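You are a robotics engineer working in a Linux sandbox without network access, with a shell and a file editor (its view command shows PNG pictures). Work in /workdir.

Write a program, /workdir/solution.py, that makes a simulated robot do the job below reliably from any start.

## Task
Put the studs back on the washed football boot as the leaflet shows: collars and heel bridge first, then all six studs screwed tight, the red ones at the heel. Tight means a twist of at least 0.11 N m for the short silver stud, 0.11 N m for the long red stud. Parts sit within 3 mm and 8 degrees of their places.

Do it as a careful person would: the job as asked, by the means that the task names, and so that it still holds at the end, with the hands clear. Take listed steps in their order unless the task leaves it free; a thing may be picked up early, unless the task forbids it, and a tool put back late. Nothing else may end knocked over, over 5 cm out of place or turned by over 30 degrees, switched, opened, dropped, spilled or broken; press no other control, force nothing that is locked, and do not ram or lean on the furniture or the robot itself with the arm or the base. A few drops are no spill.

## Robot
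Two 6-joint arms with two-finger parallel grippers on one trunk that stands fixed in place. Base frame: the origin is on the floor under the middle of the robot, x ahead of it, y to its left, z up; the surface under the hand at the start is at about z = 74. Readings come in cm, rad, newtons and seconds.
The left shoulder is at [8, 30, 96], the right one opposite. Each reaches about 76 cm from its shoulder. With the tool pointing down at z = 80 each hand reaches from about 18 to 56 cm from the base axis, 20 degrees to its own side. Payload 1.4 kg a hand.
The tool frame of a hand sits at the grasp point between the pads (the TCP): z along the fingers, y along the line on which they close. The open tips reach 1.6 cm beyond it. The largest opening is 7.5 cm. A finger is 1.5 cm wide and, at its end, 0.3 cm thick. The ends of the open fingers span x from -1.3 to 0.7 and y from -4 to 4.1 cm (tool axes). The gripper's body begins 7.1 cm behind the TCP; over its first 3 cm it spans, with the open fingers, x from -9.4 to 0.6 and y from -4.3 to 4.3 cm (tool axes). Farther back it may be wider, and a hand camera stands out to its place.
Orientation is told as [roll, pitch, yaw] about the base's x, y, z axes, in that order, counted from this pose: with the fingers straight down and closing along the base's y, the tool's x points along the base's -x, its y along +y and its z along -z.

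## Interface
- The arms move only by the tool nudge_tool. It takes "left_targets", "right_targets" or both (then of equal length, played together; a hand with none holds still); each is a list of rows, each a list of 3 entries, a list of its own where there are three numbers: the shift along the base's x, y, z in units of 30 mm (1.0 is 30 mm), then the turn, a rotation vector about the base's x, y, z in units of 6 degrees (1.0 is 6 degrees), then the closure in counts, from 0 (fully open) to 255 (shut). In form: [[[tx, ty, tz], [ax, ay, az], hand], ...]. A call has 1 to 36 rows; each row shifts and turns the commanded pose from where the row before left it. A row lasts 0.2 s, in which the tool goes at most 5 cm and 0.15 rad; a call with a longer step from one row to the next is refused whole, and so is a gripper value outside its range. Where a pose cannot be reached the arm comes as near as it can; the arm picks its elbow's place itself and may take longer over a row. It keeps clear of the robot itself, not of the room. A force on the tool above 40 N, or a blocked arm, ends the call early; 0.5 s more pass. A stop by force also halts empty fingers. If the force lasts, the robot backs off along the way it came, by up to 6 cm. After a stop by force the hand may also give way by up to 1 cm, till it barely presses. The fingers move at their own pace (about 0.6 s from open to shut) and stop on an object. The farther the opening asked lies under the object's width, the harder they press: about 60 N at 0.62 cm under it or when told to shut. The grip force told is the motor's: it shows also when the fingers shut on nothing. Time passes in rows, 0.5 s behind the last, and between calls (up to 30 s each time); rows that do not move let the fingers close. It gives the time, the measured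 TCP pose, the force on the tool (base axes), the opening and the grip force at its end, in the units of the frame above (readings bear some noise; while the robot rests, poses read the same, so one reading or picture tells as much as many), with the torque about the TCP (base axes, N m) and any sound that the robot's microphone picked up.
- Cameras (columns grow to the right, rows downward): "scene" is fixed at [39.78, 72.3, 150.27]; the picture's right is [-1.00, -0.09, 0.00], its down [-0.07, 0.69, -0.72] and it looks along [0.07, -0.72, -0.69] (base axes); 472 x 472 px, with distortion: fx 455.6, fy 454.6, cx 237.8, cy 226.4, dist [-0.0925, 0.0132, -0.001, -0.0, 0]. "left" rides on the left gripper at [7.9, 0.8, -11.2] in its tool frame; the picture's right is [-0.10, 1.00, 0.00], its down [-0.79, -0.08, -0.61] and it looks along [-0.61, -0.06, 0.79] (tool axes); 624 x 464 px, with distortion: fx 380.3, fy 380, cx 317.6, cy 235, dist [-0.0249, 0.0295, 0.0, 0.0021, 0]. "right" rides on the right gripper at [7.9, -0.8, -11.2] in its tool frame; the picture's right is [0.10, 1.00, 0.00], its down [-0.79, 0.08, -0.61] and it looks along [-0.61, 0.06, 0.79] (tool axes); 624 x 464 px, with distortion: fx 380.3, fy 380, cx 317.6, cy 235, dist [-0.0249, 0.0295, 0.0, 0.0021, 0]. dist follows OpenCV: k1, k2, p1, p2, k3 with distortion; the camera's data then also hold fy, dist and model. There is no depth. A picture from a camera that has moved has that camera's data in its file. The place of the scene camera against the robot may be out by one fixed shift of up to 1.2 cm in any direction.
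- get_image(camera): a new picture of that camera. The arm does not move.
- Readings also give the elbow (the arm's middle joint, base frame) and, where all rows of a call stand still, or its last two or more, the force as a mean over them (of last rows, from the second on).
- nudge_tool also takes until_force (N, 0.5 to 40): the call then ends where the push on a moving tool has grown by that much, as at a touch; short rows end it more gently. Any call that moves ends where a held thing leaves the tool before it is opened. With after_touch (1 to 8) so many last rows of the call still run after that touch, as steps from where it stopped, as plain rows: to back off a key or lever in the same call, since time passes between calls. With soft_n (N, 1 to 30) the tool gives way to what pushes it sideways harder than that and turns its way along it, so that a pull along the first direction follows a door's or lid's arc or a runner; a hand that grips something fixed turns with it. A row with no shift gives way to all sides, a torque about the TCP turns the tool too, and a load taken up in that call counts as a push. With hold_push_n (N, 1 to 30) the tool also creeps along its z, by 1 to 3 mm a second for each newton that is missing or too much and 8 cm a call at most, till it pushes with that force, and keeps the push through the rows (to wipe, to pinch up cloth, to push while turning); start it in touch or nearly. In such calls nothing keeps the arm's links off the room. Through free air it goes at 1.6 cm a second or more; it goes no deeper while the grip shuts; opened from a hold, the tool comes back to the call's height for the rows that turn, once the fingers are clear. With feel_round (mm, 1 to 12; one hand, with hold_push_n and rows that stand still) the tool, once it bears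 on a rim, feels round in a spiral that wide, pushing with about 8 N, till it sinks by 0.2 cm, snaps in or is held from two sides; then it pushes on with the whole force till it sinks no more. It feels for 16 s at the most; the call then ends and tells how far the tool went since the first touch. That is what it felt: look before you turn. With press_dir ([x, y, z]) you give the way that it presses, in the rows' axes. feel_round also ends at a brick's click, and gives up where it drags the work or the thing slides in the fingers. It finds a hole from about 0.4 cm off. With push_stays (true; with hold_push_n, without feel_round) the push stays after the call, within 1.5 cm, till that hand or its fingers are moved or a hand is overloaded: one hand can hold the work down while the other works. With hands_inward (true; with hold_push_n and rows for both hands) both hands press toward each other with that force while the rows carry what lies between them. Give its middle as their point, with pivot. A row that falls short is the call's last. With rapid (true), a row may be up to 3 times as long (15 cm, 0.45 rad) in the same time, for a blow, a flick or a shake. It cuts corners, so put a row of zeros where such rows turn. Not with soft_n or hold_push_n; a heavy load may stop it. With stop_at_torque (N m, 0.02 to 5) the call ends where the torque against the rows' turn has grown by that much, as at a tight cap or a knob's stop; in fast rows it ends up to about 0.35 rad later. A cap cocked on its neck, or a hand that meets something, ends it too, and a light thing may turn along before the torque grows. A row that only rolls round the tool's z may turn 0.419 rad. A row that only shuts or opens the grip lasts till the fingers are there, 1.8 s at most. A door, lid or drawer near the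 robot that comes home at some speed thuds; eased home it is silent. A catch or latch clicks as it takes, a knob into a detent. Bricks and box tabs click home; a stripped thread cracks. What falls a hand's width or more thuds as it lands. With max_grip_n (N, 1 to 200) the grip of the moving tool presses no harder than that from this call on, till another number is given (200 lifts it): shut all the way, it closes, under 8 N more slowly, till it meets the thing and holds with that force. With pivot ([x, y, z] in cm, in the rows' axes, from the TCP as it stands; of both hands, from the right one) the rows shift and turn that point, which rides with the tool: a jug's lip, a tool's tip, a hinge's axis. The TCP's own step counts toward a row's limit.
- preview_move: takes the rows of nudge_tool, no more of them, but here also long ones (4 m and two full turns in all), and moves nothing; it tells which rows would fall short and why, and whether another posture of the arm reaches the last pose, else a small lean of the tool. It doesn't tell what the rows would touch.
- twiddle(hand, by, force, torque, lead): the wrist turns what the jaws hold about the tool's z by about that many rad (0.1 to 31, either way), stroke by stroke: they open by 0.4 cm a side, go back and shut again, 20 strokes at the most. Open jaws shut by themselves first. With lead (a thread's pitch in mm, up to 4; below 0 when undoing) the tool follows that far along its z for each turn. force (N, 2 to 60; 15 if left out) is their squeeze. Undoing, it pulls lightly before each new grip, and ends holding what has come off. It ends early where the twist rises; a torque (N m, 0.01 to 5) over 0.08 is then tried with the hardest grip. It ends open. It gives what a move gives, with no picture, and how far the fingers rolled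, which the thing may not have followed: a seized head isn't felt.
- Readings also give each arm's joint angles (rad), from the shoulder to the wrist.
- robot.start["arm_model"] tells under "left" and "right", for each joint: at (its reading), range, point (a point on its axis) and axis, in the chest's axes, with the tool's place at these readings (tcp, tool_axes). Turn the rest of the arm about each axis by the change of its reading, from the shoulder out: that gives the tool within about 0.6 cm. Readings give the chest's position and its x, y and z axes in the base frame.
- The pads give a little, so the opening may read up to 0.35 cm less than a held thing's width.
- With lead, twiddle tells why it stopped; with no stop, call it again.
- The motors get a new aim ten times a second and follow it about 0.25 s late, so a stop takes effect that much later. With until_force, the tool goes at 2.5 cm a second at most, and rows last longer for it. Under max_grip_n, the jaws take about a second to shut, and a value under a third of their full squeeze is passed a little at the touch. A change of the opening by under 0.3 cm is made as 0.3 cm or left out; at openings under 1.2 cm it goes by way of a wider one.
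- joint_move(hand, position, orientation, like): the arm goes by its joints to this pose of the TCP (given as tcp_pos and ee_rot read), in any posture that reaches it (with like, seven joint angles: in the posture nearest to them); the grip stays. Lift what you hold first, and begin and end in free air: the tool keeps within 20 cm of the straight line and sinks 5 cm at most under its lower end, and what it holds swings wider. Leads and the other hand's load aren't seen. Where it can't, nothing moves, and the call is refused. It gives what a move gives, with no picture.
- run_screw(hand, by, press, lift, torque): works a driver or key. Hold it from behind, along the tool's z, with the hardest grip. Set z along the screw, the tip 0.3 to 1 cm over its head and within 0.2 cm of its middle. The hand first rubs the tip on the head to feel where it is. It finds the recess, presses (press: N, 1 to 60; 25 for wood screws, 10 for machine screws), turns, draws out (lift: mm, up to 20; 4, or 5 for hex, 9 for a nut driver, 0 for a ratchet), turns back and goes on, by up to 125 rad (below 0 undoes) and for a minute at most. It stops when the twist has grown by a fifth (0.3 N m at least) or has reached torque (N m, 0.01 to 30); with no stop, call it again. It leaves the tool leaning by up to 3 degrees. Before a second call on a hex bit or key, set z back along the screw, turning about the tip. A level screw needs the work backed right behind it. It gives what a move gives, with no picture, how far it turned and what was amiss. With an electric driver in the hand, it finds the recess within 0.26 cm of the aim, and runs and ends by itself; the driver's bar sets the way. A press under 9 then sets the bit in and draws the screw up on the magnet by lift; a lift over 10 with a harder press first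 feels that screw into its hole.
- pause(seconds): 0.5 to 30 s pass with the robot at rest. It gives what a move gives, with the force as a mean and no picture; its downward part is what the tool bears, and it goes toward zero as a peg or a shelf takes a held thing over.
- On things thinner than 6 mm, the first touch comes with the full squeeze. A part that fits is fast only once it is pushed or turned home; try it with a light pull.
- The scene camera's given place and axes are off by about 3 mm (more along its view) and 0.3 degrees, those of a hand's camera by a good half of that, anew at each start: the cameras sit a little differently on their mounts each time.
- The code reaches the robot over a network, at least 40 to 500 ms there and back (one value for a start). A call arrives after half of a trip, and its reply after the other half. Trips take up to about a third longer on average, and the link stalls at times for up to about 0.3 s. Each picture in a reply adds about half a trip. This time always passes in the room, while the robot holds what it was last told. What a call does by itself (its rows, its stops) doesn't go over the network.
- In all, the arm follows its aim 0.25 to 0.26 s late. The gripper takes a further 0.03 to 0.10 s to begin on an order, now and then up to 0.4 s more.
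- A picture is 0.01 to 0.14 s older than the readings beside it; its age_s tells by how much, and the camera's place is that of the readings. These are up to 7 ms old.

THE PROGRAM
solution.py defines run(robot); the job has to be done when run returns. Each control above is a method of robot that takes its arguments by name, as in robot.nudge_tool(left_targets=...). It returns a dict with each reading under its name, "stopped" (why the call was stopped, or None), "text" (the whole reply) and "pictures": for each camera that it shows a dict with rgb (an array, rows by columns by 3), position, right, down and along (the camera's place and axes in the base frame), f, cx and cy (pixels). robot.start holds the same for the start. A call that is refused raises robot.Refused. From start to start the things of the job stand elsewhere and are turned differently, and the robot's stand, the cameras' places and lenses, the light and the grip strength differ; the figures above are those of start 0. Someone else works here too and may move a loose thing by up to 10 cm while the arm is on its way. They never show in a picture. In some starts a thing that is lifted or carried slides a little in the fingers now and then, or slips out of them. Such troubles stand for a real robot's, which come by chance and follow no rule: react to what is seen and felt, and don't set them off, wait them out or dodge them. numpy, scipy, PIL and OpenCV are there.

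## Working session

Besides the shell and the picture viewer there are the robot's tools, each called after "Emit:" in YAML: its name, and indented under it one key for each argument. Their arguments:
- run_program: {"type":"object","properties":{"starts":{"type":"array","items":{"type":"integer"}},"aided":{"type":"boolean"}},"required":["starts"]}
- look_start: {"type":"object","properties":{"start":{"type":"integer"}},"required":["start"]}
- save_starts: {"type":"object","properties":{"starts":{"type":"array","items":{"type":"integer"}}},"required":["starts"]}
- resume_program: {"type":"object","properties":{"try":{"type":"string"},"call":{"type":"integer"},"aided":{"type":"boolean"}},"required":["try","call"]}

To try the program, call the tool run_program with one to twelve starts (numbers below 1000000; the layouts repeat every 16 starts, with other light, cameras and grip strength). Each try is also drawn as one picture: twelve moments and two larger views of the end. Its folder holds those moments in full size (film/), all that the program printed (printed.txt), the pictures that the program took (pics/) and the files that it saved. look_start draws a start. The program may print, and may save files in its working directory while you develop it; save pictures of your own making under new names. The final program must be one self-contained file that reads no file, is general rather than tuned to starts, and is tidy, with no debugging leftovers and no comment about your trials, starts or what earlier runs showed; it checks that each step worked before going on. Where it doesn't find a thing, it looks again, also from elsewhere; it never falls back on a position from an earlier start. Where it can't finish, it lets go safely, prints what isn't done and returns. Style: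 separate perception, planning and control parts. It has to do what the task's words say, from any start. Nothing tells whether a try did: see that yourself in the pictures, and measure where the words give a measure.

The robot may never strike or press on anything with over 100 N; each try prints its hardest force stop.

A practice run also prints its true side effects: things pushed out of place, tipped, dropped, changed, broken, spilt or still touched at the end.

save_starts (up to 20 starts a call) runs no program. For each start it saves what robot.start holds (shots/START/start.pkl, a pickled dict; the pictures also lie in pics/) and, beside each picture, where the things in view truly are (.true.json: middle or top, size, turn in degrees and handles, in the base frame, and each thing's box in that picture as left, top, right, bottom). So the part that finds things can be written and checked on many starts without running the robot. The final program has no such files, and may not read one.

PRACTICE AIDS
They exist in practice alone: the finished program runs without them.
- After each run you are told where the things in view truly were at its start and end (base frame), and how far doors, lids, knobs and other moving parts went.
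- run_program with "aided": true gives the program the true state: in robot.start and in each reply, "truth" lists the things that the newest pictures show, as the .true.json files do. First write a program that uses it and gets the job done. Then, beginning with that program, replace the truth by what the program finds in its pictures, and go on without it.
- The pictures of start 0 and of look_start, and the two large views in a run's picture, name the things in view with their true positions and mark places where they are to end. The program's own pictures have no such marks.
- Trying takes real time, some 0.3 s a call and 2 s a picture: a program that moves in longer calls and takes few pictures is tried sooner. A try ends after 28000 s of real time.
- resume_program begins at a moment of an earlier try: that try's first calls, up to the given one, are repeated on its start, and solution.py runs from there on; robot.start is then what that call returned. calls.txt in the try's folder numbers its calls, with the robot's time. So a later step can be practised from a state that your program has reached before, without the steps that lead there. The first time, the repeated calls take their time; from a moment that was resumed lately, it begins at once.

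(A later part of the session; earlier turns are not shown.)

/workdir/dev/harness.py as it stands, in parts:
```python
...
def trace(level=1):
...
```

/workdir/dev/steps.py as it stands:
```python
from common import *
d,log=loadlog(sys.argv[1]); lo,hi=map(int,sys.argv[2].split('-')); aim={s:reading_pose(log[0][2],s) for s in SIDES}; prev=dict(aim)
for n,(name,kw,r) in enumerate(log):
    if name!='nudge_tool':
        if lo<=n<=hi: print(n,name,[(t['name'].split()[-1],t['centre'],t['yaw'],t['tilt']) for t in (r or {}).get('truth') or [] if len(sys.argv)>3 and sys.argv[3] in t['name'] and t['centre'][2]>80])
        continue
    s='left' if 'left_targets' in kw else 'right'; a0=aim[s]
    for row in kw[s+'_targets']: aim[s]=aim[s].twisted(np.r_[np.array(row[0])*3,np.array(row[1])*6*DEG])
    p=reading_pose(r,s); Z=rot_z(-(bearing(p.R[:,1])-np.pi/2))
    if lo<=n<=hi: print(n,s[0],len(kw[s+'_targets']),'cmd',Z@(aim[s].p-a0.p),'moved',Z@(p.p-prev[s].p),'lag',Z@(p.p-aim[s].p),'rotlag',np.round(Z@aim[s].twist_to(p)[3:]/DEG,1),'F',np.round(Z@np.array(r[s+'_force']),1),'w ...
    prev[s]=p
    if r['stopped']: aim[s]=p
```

Emit:
run_program:
  starts: [216,219,220,223,225,229,238,224,226,227,228,230]
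  aided: true

```text
start 216: the program ran to its end; ended at 2149 s after 1128 calls; force stops 0; side effects: none; picture: runs/043_start216/film.png
truly, at the start (base frame, cm): yellow stud collar middle [59.0, 24.9, 74.5], turned -152.0 degrees; yellow stud collar middle [46.2, 43.6, 74.5], turned -119.0 degrees; yellow stud collar middle [42.0, 13.8, 74.5], turned -110.0 degrees; yellow stud collar middle [50.2, 27.0, 74.5], turned 44.0 degrees; white heel bridge middle [73.9, 21.4, 74.5], turned -144.0 degrees; short silver stud middle [45.2, -27.4, 76.0], turned -76.0 degrees; short silver stud middle [46.3, -31.9, 76.0], turned -59.0 degrees; short silver stud middle [49.5, -26.3, 76.0], turned -42.0 degrees; short silver stud middle [50.7, -30.8, 76.0], turned -25.0 degrees; long red stud middle [53.9, -25.2, 76.3], turned -8.0 degrees; long red stud middle [55.0, -29.7, 76.3], turned 9.0 degrees; stud block middle [50.1, -28.5, 75.0], turned -76.0 degrees; leaflet middle [78.1, -9.7, 87.3], turned -95.0 degrees
truly, at the end (base frame, cm): yellow stud collar middle [48.1, -7.0, 89.8], turned 159.0 degrees; yellow stud collar middle [46.6, -1.0, 89.8], turned 174.0 degrees; yellow stud collar middle [52.4, -7.0, 89.8], turned -131.0 degrees; yellow stud collar middle [52.8, -1.0, 89.8], turned -1.0 degrees; white heel bridge middle [50.0, 11.8, 89.8], turned -90.0 degrees; short silver stud middle [52.4, -7.0, 90.3], turned -89.0 degrees; short silver stud middle [48.0, -7.0, 90.3], turned -54.0 degrees; short silver stud middle [52.9, -1.0, 90.3], turned -70.0 degrees; short silver stud middle [46.6, -1.0, 90.3], turned -23.0 degrees; long red stud middle [52.0, 11.8, 90.6], turned 15.0 degrees; long red stud middle [48.0, 11.8, 90.6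], turned 23.0 degrees; stud block middle [49.4, -28.5, 75.0], turned -77.0 degrees
Trouble: the collar is not where it was.
END calls 1128 time 2149.1 cpu 58

start 219: the program ran to its end; ended at 1835 s after 1029 calls; force stops 0; side effects: none; picture: runs/043_start219/film.png
truly, at the start (base frame, cm): yellow stud collar middle [34.4, 21.8, 74.5], turned -31.0 degrees; yellow stud collar middle [53.1, 35.2, 74.5], turned -27.0 degrees; yellow stud collar middle [42.1, 18.1, 74.5], turned -71.0 degrees; yellow stud collar middle [56.0, 14.2, 74.5], turned -29.0 degrees; white heel bridge middle [68.3, 28.4, 74.5], turned -101.0 degrees; short silver stud middle [43.7, -22.5, 76.0], turned -89.0 degrees; short silver stud middle [43.8, -27.1, 76.0], turned -72.0 degrees; short silver stud middle [48.2, -22.4, 76.0], turned -55.0 degrees; short silver stud middle [48.3, -27.0, 76.0], turned -38.0 degrees; long red stud middle [52.7, -22.3, 76.3], turned -21.0 degrees; long red stud middle [52.8, -26.9, 76.3], turned -4.0 degrees; stud block middle [48.3, -24.7, 75.0], turned -89.0 degrees; leaflet middle [75.0, -5.9, 87.3], turned -96.0 degrees
truly, at the end (base frame, cm): yellow stud collar middle [52.5, -12.0, 89.8], turned -106.0 degrees; yellow stud collar middle [48.0, -11.9, 89.8], turned -107.0 degrees; yellow stud collar middle [52.9, -6.0, 89.8], turned -139.0 degrees; yellow stud collar middle [46.7, -5.9, 89.8], turned 29.0 degrees; white heel bridge middle [49.9, 6.8, 89.8], turned -91.0 degrees; short silver stud middle [52.8, -6.0, 90.3], turned -102.0 degrees; short silver stud middle [48.0, -12.0, 90.3], turned -66.0 degrees; short silver stud middle [46.7, -6.0, 90.3], turned -86.0 degrees; short silver stud middle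 [52.4, -12.0, 90.3], turned -70.0 degrees; long red stud middle [48.0, 6.8, 90.6], turned -52.0 degrees; long red stud middle [52.0, 6.8, 90.6], turned 9.0 degrees; stud block middle [47.6, -24.9, 75.0], turned -88.0 degrees
END calls 1029 time 1834.6 cpu 46

start 220: the program ran to its end; ended at 1867 s after 1045 calls; force stops 0; side effects: none; picture: runs/043_start220/film.png
truly, at the start (base frame, cm): yellow stud collar middle [36.8, 15.6, 74.5], turned -67.0 degrees; yellow stud collar middle [53.1, 26.3, 74.5], turned 59.0 degrees; yellow stud collar middle [39.7, 5.4, 74.5], turned 8.0 degrees; yellow stud collar middle [57.5, 24.2, 74.5], turned -6.0 degrees; white heel bridge middle [56.0, 16.7, 74.5], turned -1.0 degrees; short silver stud middle [43.2, -34.8, 76.0], turned -69.0 degrees; short silver stud middle [44.8, -39.1, 76.0], turned -52.0 degrees; short silver stud middle [47.4, -33.2, 76.0], turned -35.0 degrees; short silver stud middle [49.0, -37.4, 76.0], turned -18.0 degrees; long red stud middle [51.6, -31.5, 76.3], turned -1.0 degrees; long red stud middle [53.2, -35.8, 76.3], turned 16.0 degrees; stud block middle [48.2, -35.3, 75.0], turned -69.0 degrees
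truly, at the end (base frame, cm): yellow stud collar middle [52.8, -11.0, 89.8], turned -134.0 degrees; yellow stud collar middle [48.0, -17.0, 89.8], turned 5.0 degrees; yellow stud collar middle [52.5, -17.0, 89.8], turned -55.0 degrees; yellow stud collar middle [46.6, -11.0, 89.8], turned -77.0 degrees; white heel bridge middle [50.0, 1.9, 89.8], turned 90.0 degrees; short silver stud middle [52.4, -17.0, 90.3], turned -92.0 degrees; short silver stud middle [48.0, -17.0, 90.3], turned -72.0 degrees; short silver stud middle [46.7, -11.0, 90.3], turned -19.0 degrees; short silver stud middle [52.9, -11.0, 90.3], turned -6.0 degrees; long red stud middle [52.0, 1.8, 90.6], turned 13.0 degrees; long red stud middle [48.0, 1.8, 90.6], turned 37.0 degrees; stud block middle [47.6, -35.3, 75.0], turned -69.0 degrees
Trouble: the collar is not where it was.
END calls 1045 time 1867.1 cpu 44

start 223: the program ran to its end; ended at 2135 s after 1218 calls; force stops 0; side effects: none; picture: runs/043_start223/film.png
truly, at the start (base frame, cm): yellow stud collar middle [33.5, 26.0, 74.5], turned 90.0 degrees; yellow stud collar middle [42.1, 32.7, 74.5], turned -157.0 degrees; yellow stud collar middle [54.2, 26.4, 74.5], turned 79.0 degrees; yellow stud collar middle [48.2, 29.9, 74.5], turned -100.0 degrees; white heel bridge middle [57.3, 38.0, 74.5], turned 168.0 degrees; short silver stud middle [49.8, -24.6, 76.0], turned -68.0 degrees; short silver stud middle [54.3, -24.2, 76.0], turned -34.0 degrees; long red stud middle [58.4, -19.2, 76.3], turned -17.0 degrees; long red stud middle [58.8, -23.8, 76.3], turned 0.0 degrees; stud block middle [54.1, -21.9, 75.0], turned -85.0 degrees; leaflet middle [71.6, 11.6, 87.3], turned -91.0 degrees
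truly, at the end (base frame, cm): yellow stud collar middle [52.4, -2.0, 89.8], turned 86.0 degrees; yellow stud collar middle [48.0, -2.0, 89.8], turned 148.0 degrees; yellow stud collar middle [46.6, 3.9, 89.8], turned 28.0 degrees; yellow stud collar middle [52.9, 3.9, 89.8], turned -141.0 degrees; white heel bridge middle [50.0, 16.8, 89.8], turned 90.0 degrees; short silver stud middle [52.4, -2.0, 90.3], turned -145.0 degrees; short silver stud middle [52.8, 4.0, 90.3], turned -44.0 degrees; short silver stud middle [48.0, -2.0, 90.3], turned -75.0 degrees; short silver stud middle [46.7, 4.0, 90.3], turned -57.0 degrees; long red stud middle [52.0, 16.8, 90.6], turned -6.0 degrees; long red stud middle [48.0, 16.8, 90.6], turned 21.0 degrees; black drip cup middle [-6.7, -73.3, 75.0], turned 175.0 degrees
END calls 1218 time 2134.8 cpu 46

start 225: the program ran to its end; ended at 2144 s after 1140 calls; force stops 0; side effects: none; picture: runs/043_start225/film.png
truly, at the start (base frame, cm): yellow stud collar middle [34.6, 35.1, 74.5], turned 16.0 degrees; yellow stud collar middle [38.7, 49.1, 74.5], turned -49.0 degrees; yellow stud collar middle [53.6, 34.7, 74.5], turned -128.0 degrees; yellow stud collar middle [54.5, 27.7, 74.5], turned -51.0 degrees; white heel bridge middle [77.0, 37.6, 74.5], turned -70.0 degrees; short silver stud middle [50.0, -5.5, 74.7], turned 152.0 degrees; short silver stud middle [40.9, -18.1, 76.0], turned -62.0 degrees; short silver stud middle [44.4, -12.7, 76.0], turned -45.0 degrees; short silver stud middle [45.3, -17.2, 76.0], turned -28.0 degrees; long red stud middle [48.8, -11.9, 76.3], turned -11.0 degrees; long red stud middle [49.7, -16.4, 76.3], turned 6.0 degrees; stud block middle [44.8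, -15.0, 75.0], turned -79.0 degrees
truly, at the end (base frame, cm): yellow stud collar middle [48.1, 3.0, 89.8], turned -50.0 degrees; yellow stud collar middle [46.6, 9.0, 89.8], turned -118.0 degrees; yellow stud collar middle [52.8, 9.0, 89.8], turned -168.0 degrees; yellow stud collar middle [52.4, 2.9, 89.8], turned -17.0 degrees; white heel bridge middle [50.0, 21.7, 89.8], turned -90.0 degrees; short silver stud middle [46.6, 9.0, 90.3], turned 35.0 degrees; short silver stud middle [52.9, 9.0, 90.3], turned -76.0 degrees; short silver stud middle [52.4, 3.0, 90.3], turned -56.0 degrees; short silver stud middle [48.0, 3.0, 90.3], turned -47.0 degrees; long red stud middle [52.0, 21.8, 90.6], turned 4.0 degrees; long red stud middle [48.0, 21.8, 90.6], turned 25.0 degrees
Trouble: the collar is not where it was.
END calls 1140 time 2143.7 cpu 70

start 229: the program ran to its end; ended at 1861 s after 1057 calls; force stops 0; side effects: none; picture: runs/043_start229/film.png
truly, at the start (base frame, cm): yellow stud collar middle [28.2, 4.3, 74.5], turned 68.0 degrees; yellow stud collar middle [33.8, 23.0, 74.5], turned -116.0 degrees; yellow stud collar middle [44.3, 23.0, 74.5], turned -73.0 degrees; white heel bridge middle [61.6, 15.1, 74.5], turned 30.0 degrees; short silver stud middle [38.9, -21.3, 76.0], turned -92.0 degrees; short silver stud middle [51.6, -31.6, 74.7], turned 78.0 degrees; short silver stud middle [43.4, -21.5, 76.0], turned -58.0 degrees; short silver stud middle [43.2, -26.1, 76.0], turned -41.0 degrees; long red stud middle [47.9, -21.7, 76.3], turned -24.0 degrees; long red stud middle [47.7, -26.3, 76.3], turned -7.0 degrees; stud block middle [43.3, -23.8, 75.0], turned -92.0 degrees
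truly, at the end (base frame, cm): yellow stud collar middle [48.0, -12.0, 89.8], turned 7.0 degrees; yellow stud collar middle [52.4, -12.0, 89.8], turned -163.0 degrees; yellow stud collar middle [46.6, -6.0, 89.8], turned 52.0 degrees; yellow stud collar middle [52.8, -6.0, 89.8], turned -112.0 degrees; white heel bridge middle [50.0, 6.7, 89.8], turned 90.0 degrees; short silver stud middle [52.8, -6.0, 90.3], turned -122.0 degrees; short silver stud middle [46.7, -6.0, 90.3], turned 53.0 degrees; short silver stud middle [48.0, -12.0, 90.3], turned -98.0 degrees; short silver stud middle [52.4, -12.0, 90.3], turned -67.0 degrees; long red stud middle [48.0, 6.8, 90.6], turned -74.0 degrees; long red stud middle [52.0, 6.8, 90.6], turned -41.0 degrees; stud block middle [42.8, -23.8, 75.0], turned -92.0 degrees
Trouble: the right hand is empty.
END calls 1057 time 1860.9 cpu 51

start 238: the program ran to its end; ended at 1877 s after 1117 calls; force stops 0; side effects: none; picture: runs/043_start238/film.png
truly, at the start (base frame, cm): yellow stud collar middle [41.6, 39.6, 74.5], turned 118.0 degrees; yellow stud collar middle [61.6, 27.4, 74.5], turned -64.0 degrees; yellow stud collar middle [43.0, 49.6, 74.5], turned -170.0 degrees; white heel bridge middle [67.7, 37.2, 74.5], turned -142.0 degrees; short silver stud middle [42.8, -2.7, 76.0], turned -128.0 degrees; short silver stud middle [48.3, -20.0, 74.7], turned -84.0 degrees; short silver stud middle [46.3, -5.4, 76.0], turned -94.0 degrees; short silver stud middle [43.5, -9.1, 76.0], turned -77.0 degrees; long red stud middle [49.8, -8.2, 76.3], turned -60.0 degrees; long red stud middle [47.0, -11.8, 76.3], turned -43.0 degrees; stud block middle [44.9, -7.2, 75.0], turned -128.0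 degrees; leaflet middle [80.5, 10.3, 87.3], turned -93.0 degrees
truly, at the end (base frame, cm): yellow stud collar middle [52.4, 3.0, 89.8], turned 47.0 degrees; yellow stud collar middle [52.9, 9.0, 89.8], turned -159.0 degrees; yellow stud collar middle [46.6, 9.0, 89.8], turned -84.0 degrees; yellow stud collar middle [48.0, 3.0, 89.8], turned 124.0 degrees; white heel bridge middle [50.0, 21.8, 89.8], turned -91.0 degrees; short silver stud middle [48.0, 3.0, 90.3], turned 132.0 degrees; short silver stud middle [46.6, 9.0, 90.3], turned -39.0 degrees; short silver stud middle [52.8, 9.0, 90.3], turned -106.0 degrees; short silver stud middle [52.4, 3.0, 90.3], turned -89.0 degrees; long red stud middle [48.0, 21.8, 90.6], turned -135.0 degrees; long red stud middle [52.0, 21.8, 90.6], turned -102.0 degrees; black drip cup middle [-6.7, -68.3, 75.0], turned 175.0 degrees
END calls 1117 time 1876.7 cpu 53

start 224: the program ran to its end; ended at 2130 s after 1128 calls; force stops 0; side effects: none; picture: runs/043_start224/film.png
truly, at the start (base frame, cm): yellow stud collar middle [52.4, 26.4, 74.5], turned 75.0 degrees; yellow stud collar middle [57.7, 38.1, 74.5], turned 165.0 degrees; yellow stud collar middle [44.5, 16.1, 74.5], turned 145.0 degrees; yellow stud collar middle [62.6, 16.6, 74.5], turned -84.0 degrees; white heel bridge middle [73.0, 19.2, 74.5], turned 116.0 degrees; short silver stud middle [42.3, -24.1, 76.0], turned -95.0 degrees; short silver stud middle [41.8, -28.7, 76.0], turned -78.0 degrees; short silver stud middle [46.7, -24.5, 76.0], turned -61.0 degrees; short silver stud middle [46.3, -29.1, 76.0], turned -44.0 degrees; long red stud middle [51.2, -25.0, 76.3], turned -27.0 degrees; long red stud middle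 [50.8, -29.5, 76.3], turned -10.0 degrees; stud block middle [46.5, -26.8, 75.0], turned -95.0 degrees
truly, at the end (base frame, cm): yellow stud collar middle [57.9, -6.0, 89.8], turned 36.0 degrees; yellow stud collar middle [53.0, -12.0, 89.8], turned 128.0 degrees; yellow stud collar middle [57.5, -12.0, 89.8], turned 134.0 degrees; yellow stud collar middle [51.6, -6.0, 89.8], turned -135.0 degrees; white heel bridge middle [55.0, 6.8, 89.8], turned 89.0 degrees; short silver stud middle [51.6, -6.0, 90.3], turned -116.0 degrees; short silver stud middle [53.0, -12.0, 90.3], turned -82.0 degrees; short silver stud middle [57.4, -12.0, 90.3], turned -69.0 degrees; short silver stud middle [57.9, -6.0, 90.3], turned -67.0 degrees; long red stud middle [57.0, 6.8, 90.6], turned -112.0 degrees; long red stud middle [53.0, 6.8, 90.6], turned 12.0 degrees; stud block middle [46.0, -26.9, 75.0], turned -94.0 degrees
Trouble: the collar is not where it was.
END calls 1128 time 2129.6 cpu 65

start 226: the program ran to its end; ended at 2037 s after 1101 calls; force stops 0; side effects: none; picture: runs/043_start226/film.png
truly, at the start (base frame, cm): yellow stud collar middle [38.8, 19.6, 74.5], turned -72.0 degrees; yellow stud collar middle [53.8, 29.1, 74.5], turned 114.0 degrees; yellow stud collar middle [43.4, 12.7, 74.5], turned 93.0 degrees; yellow stud collar middle [43.8, 31.0, 74.5], turned 57.0 degrees; white heel bridge middle [75.6, 27.8, 74.5], turned 127.0 degrees; short silver stud middle [39.5, -23.7, 76.0], turned -68.0 degrees; short silver stud middle [41.3, -27.9, 76.0], turned -51.0 degrees; short silver stud middle [43.7, -22.0, 76.0], turned -34.0 degrees; short silver stud middle [45.4, -26.2, 76.0], turned -17.0 degrees;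 long red stud middle [47.9, -20.3, 76.3], turned 0.0 degrees; long red stud middle [49.6, -24.6, 76.3], turned 17.0 degrees; stud block middle [44.6, -24.1, 75.0], turned -68.0 degrees; leaflet middle [72.0, -2.7, 87.3], turned -86.0 degrees
truly, at the end (base frame, cm): yellow stud collar middle [52.9, -1.0, 89.8], turned -122.0 degrees; yellow stud collar middle [46.6, -1.0, 89.8], turned 37.0 degrees; yellow stud collar middle [52.4, -7.0, 89.8], turned 43.0 degrees; yellow stud collar middle [48.0, -7.0, 89.8], turned -4.0 degrees; white heel bridge middle [50.0, 11.8, 89.8], turned 89.0 degrees; short silver stud middle [52.4, -7.0, 90.3], turned -107.0 degrees; short silver stud middle [52.9, -1.0, 90.3], turned -87.0 degrees; short silver stud middle [48.0, -7.0, 90.3], turned -56.0 degrees; short silver stud middle [46.6, -1.0, 90.3], turned -12.0 degrees; long red stud middle [48.0, 11.8, 90.6], turned 24.0 degrees; long red stud middle [52.0, 11.8, 90.6], turned 14.0 degrees; stud block middle [44.0, -24.5, 75.0], turned -68.0 degrees
END calls 1101 time 2037.2 cpu 55

start 227: the program ran to its end; ended at 2042 s after 1071 calls; force stops 0; side effects: none; picture: runs/043_start227/film.png
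truly, at the start (base frame, cm): yellow stud collar middle [34.0, -16.4, 74.5], turned -95.0 degrees; yellow stud collar middle [45.8, -10.2, 74.5], turned 93.0 degrees; yellow stud collar middle [62.0, -13.3, 74.5], turned 42.0 degrees; yellow stud collar middle [58.6, 2.3, 74.5], turned -158.0 degrees; white heel bridge middle [51.0, -4.9, 74.5], turned -99.0 degrees; short silver stud middle [48.8, -43.9, 76.0], turned -106.0 degrees; short silver stud middle [47.5, -48.4, 76.0], turned -89.0 degrees; short silver stud middle [53.1, -45.2, 76.0], turned -72.0 degrees; short silver stud middle [51.8, -49.6, 76.0], turned -55.0 degrees; long red stud middle [57.4, -46.5, 76.3], turned -38.0 degrees; long red stud middle [56.1, -50.9, 76.3], turned -21.0 degrees; stud block middle [52.5, -47.4, 75.0], turned -106.0 degrees
truly, at the end (base frame, cm): yellow stud collar middle [46.7, -31.0, 89.8], turned -125.0 degrees; yellow stud collar middle [48.0, -37.0, 89.8], turned 97.0 degrees; yellow stud collar middle [52.8, -31.0, 89.8], turned 73.0 degrees; yellow stud collar middle [52.4, -37.0, 89.8], turned 148.0 degrees; white heel bridge middle [49.9, -18.2, 89.8], turned -90.0 degrees; short silver stud middle [48.0, -37.0, 90.3], turned 159.0 degrees; short silver stud middle [52.4, -37.0, 90.3], turned -98.0 degrees; short silver stud middle [46.7, -31.0, 90.3], turned -169.0 degrees; short silver stud middle [52.8, -31.0, 90.3], turned -53.0 degrees; long red stud middle [48.0, -18.2, 90.6], turned -48.0 degrees; long red stud middle [52.0, -18.2, 90.6], turned -20.0 degrees; stud block middle [51.6, -47.3, 75.0], turned -107.0 degrees
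END calls 1071 time 2041.5 cpu 48

start 228: the program ran to its end; ended at 1936 s after 1078 calls; force stops 0; side effects: none; picture: runs/043_start228/film.png
truly, at the start (base frame, cm): yellow stud collar middle [47.4, 27.5, 74.5], turned -7.0 degrees; yellow stud collar middle [47.4, 41.1, 74.5], turned 165.0 degrees; yellow stud collar middle [58.6, 17.7, 74.5], turned 42.0 degrees; yellow stud collar middle [51.7, 31.7, 74.5], turned -17.0 degrees; white heel bridge middle [65.3, 30.9, 74.5], turned 5.0 degrees; short silver stud middle [35.9, -18.5, 76.0], turned -71.0 degrees; short silver stud middle [37.4, -22.9, 76.0], turned -54.0 degrees; short silver stud middle [40.2, -17.1, 76.0], turned -37.0 degrees; short silver stud middle [41.7, -21.4, 76.0], turned -20.0 degrees; long red stud middle [44.4, -15.6, 76.3], turned -3.0 degrees; long red stud middle [45.9, -19.9, 76.3], turned 14.0 degrees; stud block middle [40.9, -19.2, 75.0], turned -71.0 degrees; leaflet middle [77.8, -7.2, 87.3], turned -86.0 degrees
truly, at the end (base frame, cm): yellow stud collar middle [48.0, -7.0, 89.8], turned -49.0 degrees; yellow stud collar middle [52.5, -7.0, 89.8], turned 101.0 degrees; yellow stud collar middle [46.6, -1.0, 89.8], turned 43.0 degrees; yellow stud collar middle [52.8, -1.0, 89.8], turned -63.0 degrees; white heel bridge middle [49.9, 11.8, 89.8], turned -90.0 degrees; short silver stud middle [52.4, -7.0, 90.3], turned -126.0 degrees; short silver stud middle [48.0, -7.0, 90.3], turned -57.0 degrees; short silver stud middle [52.8, -1.0, 90.3], turned -54.0 degrees; short silver stud middle [46.7, -1.0, 90.3], turned -10.0 degrees; long red stud middle [52.0, 11.8, 90.6], turned 15.0 degrees; long red stud middle [48.0, 11.8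, 90.6], turned 12.0 degrees; stud block middle [40.6, -19.0, 75.0], turned -68.0 degrees
Trouble: the collar is not where it was.
END calls 1078 time 1936.2 cpu 58

start 230: the program ran to its end; ended at 2006 s after 1093 calls; force stops 0; side effects: none; picture: runs/043_start230/film.png
truly, at the start (base frame, cm): yellow stud collar middle [19.6, 41.0, 74.5], turned 69.0 degrees; yellow stud collar middle [42.5, 50.3, 74.5], turned -122.0 degrees; yellow stud collar middle [33.2, 63.3, 74.5], turned -70.0 degrees; white heel bridge middle [29.9, 46.2, 74.5], turned -156.0 degrees; short silver stud middle [55.7, 16.3, 76.0], turned -69.0 degrees; short silver stud middle [57.3, 12.0, 76.0], turned -52.0 degrees; short silver stud middle [59.9, 17.9, 76.0], turned -35.0 degrees; short silver stud middle [61.5, 13.6, 76.0], turned -18.0 degrees; long red stud middle [64.1, 19.5, 76.3], turned -1.0 degrees; long red stud middle [65.7, 15.2, 76.3], turned 16.0 degrees; stud block middle [60.7, 15.7, 75.0], turned -69.0 degrees; leaflet middle [56.7, 59.0, 87.3], turned -42.0 degrees; black drip cup middle [61.2, -63.6, 75.0], turned -140.0 degrees
truly, at the end (base frame, cm): yellow stud collar middle [44.2, 28.8, 89.8], turned -9.0 degrees; yellow stud collar middle [48.7, 33.2, 89.8], turned 4.0 degrees; yellow stud collar middle [49.5, 25.5, 89.8], turned -124.0 degrees; yellow stud collar middle [52.6, 28.6, 89.8], turned -130.0 degrees; white heel bridge middle [37.6, 40.1, 89.8], turned -45.0 degrees; short silver stud middle [49.5, 25.5, 90.3], turned -89.0 degrees; short silver stud middle [52.6, 28.6, 90.3], turned -62.0 degrees; short silver stud middle [44.3, 28.7, 90.3], turned -62.0 degrees; short silver stud middle [48.7,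 33.1, 90.3], turned -20.0 degrees; long red stud middle [39.0, 41.6, 90.6], turned -28.0 degrees; long red stud middle [36.2, 38.7, 90.6], turned 7.0 degrees; leaflet middle [56.7, 59.0, 87.3], turned -42.0 degrees
END calls 1093 time 2006.0 cpu 50
```

```bash
cd /workdir/dev; cat > scan.sh <<'E'
#!/bin/bash
for d in /workdir/runs/$1*; do t=$d/trace.txt
echo "$(basename $d) lowers $(grep -c lowered $t) nocatch $(grep -c 'catches False' $t) ejected $(grep 'MISHAP.*hand is empty' $t | grep -c '|') shift $(grep 'STOP.*left the tool' $t | grep -vc 'w 0\.[01]') reach $(grep -c 'STOP out of reach' $t) force $(grep STOP $t | grep -vc 'left the tool\|out of reach') badgrip $(grep ' shut' $t | awk '$NF<1.0' | wc -l) refitF $(grep -c 'refit False' $t) $(grep MISHAP $t | grep -v 'empty.*|' | sed 's/MISHAP //' | cut -c1-45 | tr '\n' ';')"
done
E
chmod +x scan.sh; ./scan.sh 043; ./scan.sh 041; grep -B14 -A14 "MISHAP the right hand is empty *$" ../runs/043_start229/trace.txt | cut -c1-170
```

```text
043_start216 lowers 15 nocatch 0 ejected 5 shift 0 reach 0 force 0 badgrip 0 refitF 1 25 the collar is not where it was  ;
043_start219 lowers 13 nocatch 0 ejected 0 shift 0 reach 0 force 0 badgrip 0 refitF 0 
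043_start220 lowers 14 nocatch 0 ejected 1 shift 0 reach 0 force 0 badgrip 0 refitF 1 101 the collar is not where it was  ;
043_start223 lowers 14 nocatch 0 ejected 4 shift 1 reach 0 force 0 badgrip 7 refitF 0 
043_start224 lowers 13 nocatch 0 ejected 1 shift 0 reach 0 force 0 badgrip 0 refitF 1 26 the collar is not where it was  ;
043_start225 lowers 13 nocatch 0 ejected 1 shift 0 reach 0 force 0 badgrip 0 refitF 1 125 the collar is not where it was  ;
043_start226 lowers 12 nocatch 0 ejected 3 shift 0 reach 0 force 0 badgrip 0 refitF 1 
043_start227 lowers 14 nocatch 0 ejected 0 shift 0 reach 0 force 0 badgrip 0 refitF 0 
043_start228 lowers 15 nocatch 0 ejected 1 shift 0 reach 0 force 0 badgrip 0 refitF 1 25 the collar is not where it was  ;
043_start229 lowers 11 nocatch 0 ejected 1 shift 0 reach 0 force 0 badgrip 0 refitF 0 645 the right hand is empty  ;646 the right hand is empty  ;
043_start230 lowers 14 nocatch 0 ejected 3 shift 0 reach 0 force 0 badgrip 0 refitF 0 
043_start238 lowers 14 nocatch 0 ejected 2 shift 0 reach 0 force 0 badgrip 0 refitF 0 
041_start208 lowers 12 nocatch 0 ejected 5 shift 0 reach 0 force 0 badgrip 0 refitF 1 25 the collar is not where it was  ;
041_start209 lowers 13 nocatch 0 ejected 0 shift 0 reach 0 force 0 badgrip 0 refitF 0 
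041_start210 lowers 15 nocatch 0 ejected 1 shift 0 reach 0 force 0 badgrip 0 refitF 0 
041_start211 lowers 14 nocatch 0 ejected 1 shift 0 reach 0 force 0 badgrip 0 refitF 1 24 the collar is not where it was  ;
041_start212 lowers 15 nocatch 0 ejected 1 shift 0 reach 0 force 0 badgrip 0 refitF 0 
041_start213 lowers 14 nocatch 0 ejected 3 shift 0 reach 0 force 0 badgrip 0 refitF 0 
041_start214 lowers 14 nocatch 0 ejected 1 shift 0 reach 0 force 0 badgrip 1 refitF 2 25 the collar is not where it was  ;922 the fingers missed the red stud  ;
041_start215 lowers 13 nocatch 0 ejected 2 shift 0 reach 0 force 0 badgrip 0 refitF 0 
041_start217 lowers 12 nocatch 0 ejected 2 shift 0 reach 0 force 0 badgrip 0 refitF 0 
041_start218 lowers 17 nocatch 1 ejected 0 shift 0 reach 0 force 0 badgrip 0 refitF 1 61 the collar is not where it was  ;
041_start221 lowers 13 nocatch 0 ejected 5 shift 0 reach 0 force 0 badgrip 0 refitF 0 
041_start222 lowers 14 nocatch 0 ejected 0 shift 0 reach 0 force 0 badgrip 0 refitF 2 719 the silver stud is not where it was  ;768 no silver stud is to be seen within reach;816 no silver stud is to be seen within reach;867 no silver stud is to be seen within reach;915 no silver stud is to be seen within reach;959 no silver stud is to be seen within reach;
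620  refit True silver stud [ 50.46 -31.96  74.67] h-12
620 choose 0.70 right silver stud [ 50.46 -31.96  74.67] grip [ 51.08 -32.1   75.83] y-12 t-3 to [45.7  -6.16 90.8 ]
620  route r 1 [ 51.08 -32.1   79.33] y-12 t-3
622  refit True silver stud [ 50.48 -31.96  74.67] h-8
625  refit True silver stud [ 50.42 -31.98  74.67] h-8
630  shut r p [ 51.17 -32.1   76.19] lag [-0.21  0.    0.44] F [-2.1 -0.6  0.3] w 1.46
631 took 1.46 [0.11 0.   0.37]
631  route r 2 [44.2  -5.89 95.17] y-10 t87
634  fit co0.94
634  agree 0.34
634  fit si0.85
636  fit co0.94 | co0.79
636  agree 0.86
644  STOP stopped in row 1 (right hand): the held thing left the tool; the comma r p [43.5  -5.58 91.09] lag [0. 0. 0.] F [0.5 0.5 0.4] w 0.0
645 MISHAP the right hand is empty  
646 MISHAP the right hand is empty  
647  route r 2 [ 17.47 -46.38 100.  ] y-55 t4
650  fit co1.00 | co1.00 | br0.69 br0.67 | co1.00 | co1.00
650 study [49.04  6.65 89.33] leaf 0.98 [ 42.04 -23.88  74.  ] [('red', 46, -26), ('red', 47, -22)]
650 CHECKPOINT Step(kind='silver stud', socket=array([ -3.3, -12.8,   0. ])) t=1076
650 sweep left 0.93 [  40.     17.66 -102.34]
650 sweep right 0.94 [ 33.    91.05 -28.95]
650  route r 1 [45.26 -5.91 95.71] y-29 t33
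652  fit co1.00 | co0.96 | co1.00 | co1.00
654  fit co0.93 | br0.80 br0.81 | co0.96
656  fit co0.96 | br0.73 | co1.00
682  fit co0.96 | br0.75 | co0.94 | co1.00
707  fit co0.96 | br0.75 | co1.00 | co0.96
742  fit co0.96 | br0.76 | co0.94 | co0.96
751 tight ([46.7, -6.0, 90.3], 53.0, 0) strokes 19 -0.0 -0.1 -0.1 +0.0 -0.1 -0.1 +0.1 +0.1 +0.0 +0.0 -0.0 -0.0 -0.1 -0.0 -0.1 +0.1 -0.1 -0.1 -0.0 :: 1.27 |724 z-0.1 1.27 
```

```bash
cd /workdir/dev; python steps.py 043_229 622-647 silver | cut -c1-175; grep -B3 -A3 " shut.*w 0\." ../runs/043_start223/trace.txt | cut -c1-150 | head -50; grep -B8 -A8 "catches False" ../runs/041_start218/trace.txt | cut -c1-150
```

```text
622 get_image [('stud', [52.8, -6.0, 90.3], -122.0, 0), ('stud', [48.0, -12.0, 90.3], -98.0, 0), ('stud', [52.4, -12.0, 90.3], -67.0, 0)]
623 r 4 cmd [ 0.19 -0.17 -1.98] moved [ 0.21 -0.28 -1.86] lag [-0.17  0.03  0.51] rotlag [ 0.  -0.4 -0.3] F [3.2 0.7 0.3] w 3.24 
624 r 4 cmd [ 0.01  0.33 -1.41] moved [-0.03  0.31 -1.36] lag [-0.21  0.01  0.56] rotlag [-0.1 -0.1 -0.2] F [-5.5 -0.5  1. ] w 3.24 
625 get_image [('stud', [52.8, -6.0, 90.3], -122.0, 0), ('stud', [48.0, -12.0, 90.3], -98.0, 0), ('stud', [52.4, -12.0, 90.3], -67.0, 0)]
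626 r 3 cmd [-0.05 -0.03 -0.7 ] moved [-0.22 -0.22 -0.99] lag [-0.37 -0.18  0.27] rotlag [ 0.1  0.2 -0.4] F [-11.4  -1.    1.8] w 3.24 
627 r 1 cmd [0.15 0.   0.3 ] moved [0.32 0.17 0.18] lag [-0.2  -0.01  0.15] rotlag [ 0.2 -0.2 -0.3] F [10.3  0.7 -1. ] w 3.24 
628 r 1 cmd [-0.12  0.02  0.1 ] moved [-0.31  0.05 -0.04] lag [-0.39  0.03  0.01] rotlag [ 0.1  0.2 -0.2] F [ 6.9  0.6 -1.2] w 3.24 
629 r 1 cmd [ 0.09 -0.01  0.12] moved [ 0.14 -0.07  0.25] lag [-0.35 -0.03  0.14] rotlag [ 0.2  0.2 -0.4] F [-2.9 -1.6 -0.4] w 3.24 
630 r 1 cmd [0. 0. 0.] moved [0.14 0.01 0.3 ] lag [-0.21 -0.02  0.44] rotlag [ 0.  -0.  -0.2] F [-2.  -0.9  0.3] w 1.46 
631 r 5 cmd [0.  0.  2.5] moved [-0.13 -0.03  2.03] lag [-0.33 -0.05 -0.03] rotlag [ 0.   0.4 -0.1] F [ 5.3  0.5 -0.6] w 1.46 
632 r 24 cmd [-14.72  23.63  42.48] moved [-14.45  23.93  42.7 ] lag [-0.06  0.23  0.2 ] rotlag [-0.3  0.3  0.1] F [2.2 3.5 1.4] w 1.46 
633 r 8 cmd [  0.  -0. -24.] moved [ -0.21  -0.15 -23.61] lag [-0.28  0.08  0.59] rotlag [ 0.3  0.  -0. ] F [0.1 0.7 3.5] w 1.46 
634 get_image [('stud', [52.8, -6.0, 90.3], -122.0, 0), ('stud', [46.3, -6.1, 95.1], 80.0, 1), ('stud', [48.0, -12.0, 90.3], -98.0, 0), ('stud', [52.4, -12.0, 90.3], -67.0, 0)
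635 r 4 cmd [ 0.53 -0.16 -2.8 ] moved [ 0.53 -0.21 -2.84] lag [-0.28  0.04  0.55] rotlag [-0.1 -0.  -0.1] F [ 0.9  2.5 -1.4] w 1.46 
636 get_image [('stud', [52.8, -6.0, 90.3], -122.0, 0), ('stud', [46.8, -6.4, 92.2], 80.0, 1), ('stud', [48.0, -12.0, 90.3], -98.0, 0), ('stud', [52.4, -12.0, 90.3], -67.0, 0)
637 r 3 cmd [-0.4   0.51 -0.28] moved [-0.33  0.37 -0.48] lag [-0.21 -0.1   0.35] rotlag [-0.3 -0.   0.5] F [ 0.5 -1.4  0.6] w 1.46 
638 r 1 cmd [-0.12  0.1   0.22] moved [-0.12  0.07  0.15] lag [-0.2  -0.13  0.29] rotlag [-0.2 -0.1  0.2] F [-0.7 -0.5  0.4] w 1.46 
639 r 1 cmd [-0.    0.   -0.25] moved [ 0.03 -0.03 -0.16] lag [-0.17 -0.16  0.38] rotlag [-0.2 -0.1  0.2] F [-1.9 -2.7  3.8] w 1.46 
640 r 1 cmd [-0.   -0.   -0.25] moved [-0.07  0.05 -0.28] lag [-0.24 -0.11  0.35] rotlag [-0.1 -0.1  0.2] F [ 1.8  2.1 -1.7] w 1.46 
641 r 1 cmd [-0.08 -0.   -0.25] moved [-0.05  0.07 -0.09] lag [-0.21 -0.04  0.51] rotlag [ 0.1 -0.2  0.2] F [ 0.2 -1.3  1.4] w 1.46 
642 r 1 cmd [-0.08 -0.   -0.25] moved [-0.07 -0.04 -0.17] lag [-0.2  -0.07  0.59] rotlag [ 0.2 -0.2  0.2] F [ 0.7 -0.3  1.8] w 1.46 
643 r 1 cmd [-0.08 -0.   -0.25] moved [ 0.02 -0.01 -0.11] lag [-0.1  -0.08  0.73] rotlag [ 0.5 -0.4  0.2] F [0.8 1.1 1. ] w 1.46 
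644 r 1 cmd [-0.1   0.02 -0.25] moved [-0.49  0.01 -0.58] lag [-0.49 -0.09  0.4 ] rotlag [-0.1 -0.1 -0.2] F [0.4 0.6 0.4] w 0.0 stopped in row 1 (right hand): the held thing l
645 r 1 cmd [0. 0. 0.] moved [ 0.01  0.01 -0.01] lag [ 0.01  0.01 -0.01] rotlag [-0.  0.  0.] F [ 0.2 -0.5 -0.2] w 0.0 
646 r 1 cmd [ 0.01  0.01 -0.01] moved [0. 0. 0.] lag [ 0.  0. -0.] rotlag [-0.  0.  0.] F [-0.4  0.   0.6] w 0.0 
647 r 1 cmd [0. 0. 3.] moved [-0.08 -0.07  2.75] lag [-0.08 -0.06 -0.25] rotlag [-0.2  0.1  0.1] F [-1.2  0.  -0.7] w 1.0 
251  fit co0.93 | co1.00 | co1.00
255  fit co1.00 | co1.00 | co1.00 | co1.00 | br0.71 br0.82
260  fit co0.94 | co0.85 | co1.00 | co0.89 | br0.82 br0.74
289  shut r p [54.18 -2.42 93.38] lag [0.15 0.04 0.6 ] F [4.3 1.7 1.8] w 0.0
291  fit co0.89 | co0.79 | co0.89 | co0.86 | br0.80
300  fit co0.82 | co1.00 | co0.95 | co0.94 | br0.82
309  STOP stopped in row 1 (right hand): the held thing left the tool; the comma r p [54.05 -2.52 93.64] lag [0. 0. 0.] F [-1.2  0.   0. ] w 0.0
310  shut r p [54.05 -2.55 93.61] lag [-0.02  0.   -0.03] F [ 0.3  0.5 -0.4] w 0.0
312  fit co0.88 | co0.97 | co0.94 | co0.94 | br0.79
324  shut r p [54.38 -2.21 93.35] lag [0.34 0.29 0.51] F [-10.4  -2.   -1.3] w 0.0
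326  fit co0.88 | co0.97 | co1.00 | co0.86 | br0.80
351  fit co0.79 | co0.94 | co0.95 | co0.92 | br0.74
359  shut r p [54.21 -2.44 93.37] lag [0.22 0.05 0.29] F [-11.7  -3.2  -0.7] w 0.0
361  fit co0.85 | co0.91 | co0.94 | co0.89 | br0.77 br0.78
374  shut r p [54.17 -2.28 93.37] lag [0.22 0.16 0.29] F [-0.4 -0.7  1.2] w 0.0
378  fit co0.75 | co0.76 | co0.69 | co0.83 | br0.79 br0.76
383  shut r p [54.08 -2.36 93.34] lag [0.18 0.08 0.35] F [ 0.  -0.2  0.6] w 0.0
385  fit co0.88 | co1.00 | co0.94 | co1.00 | br0.79
398  shut r p [54.22 -2.32 93.33] lag [0.27 0.15 0.39] F [5.6 2.6 3.2] w 0.0
400  fit co0.79 | co0.94 | co1.00 | co0.89 | br0.80
413  fit co0.76 | co0.85 | co0.95 | co0.83 | br0.79
421  STOP stopped in row 3 (right hand): the held thing left the tool; the comma r p [53.98 -1.76 92.99] lag [0. 0. 0.] F [ 0.2 -0.9  0.4] w 0.01
524  agree 0.41
524  fit si0.92
526  fit co1.00 | co0.94 | co1.00 | br0.70 br0.64 | co1.00
526  agree 0.81
536 lowered [0.07 0.01 0.06] r p [ 52.83 -12.08  92.65] lag [0.47 0.14 0.94] F [2.1 0.3 2. ] w 1.27
537  fit co0.75 | co0.56 | co0.88 | br0.73 br0.63 | co1.00
537  agree 0.35
537  fit si0.45
542 catches False r p [ 52.7  -11.71  94.04] lag [ 0.03  0.17 -0.01] F [-2.3  0.  -0.8] w 1.27
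549 lowered [-0.05  0.1   0.45] r p [ 52.69 -12.04  93.03] lag [0.37 0.15 0.94] F [ 1.9 -0.1  2.9] w 1.27
550  fit co0.77 | co0.84 | co0.92 | br0.68 br0.67 | co1.00
550  agree 0.35
550  fit si0.62
553 lowered [-0.36  0.1  -0.01] r p [ 52.4  -12.13  92.56] lag [0.25 0.02 0.93] F [2.4 0.6 2.9] w 1.27
554  fit co0.83 | co0.93 | co0.92 | br0.70 br0.66 | co1.00
554  agree 0.48
554  fit si0.69
```

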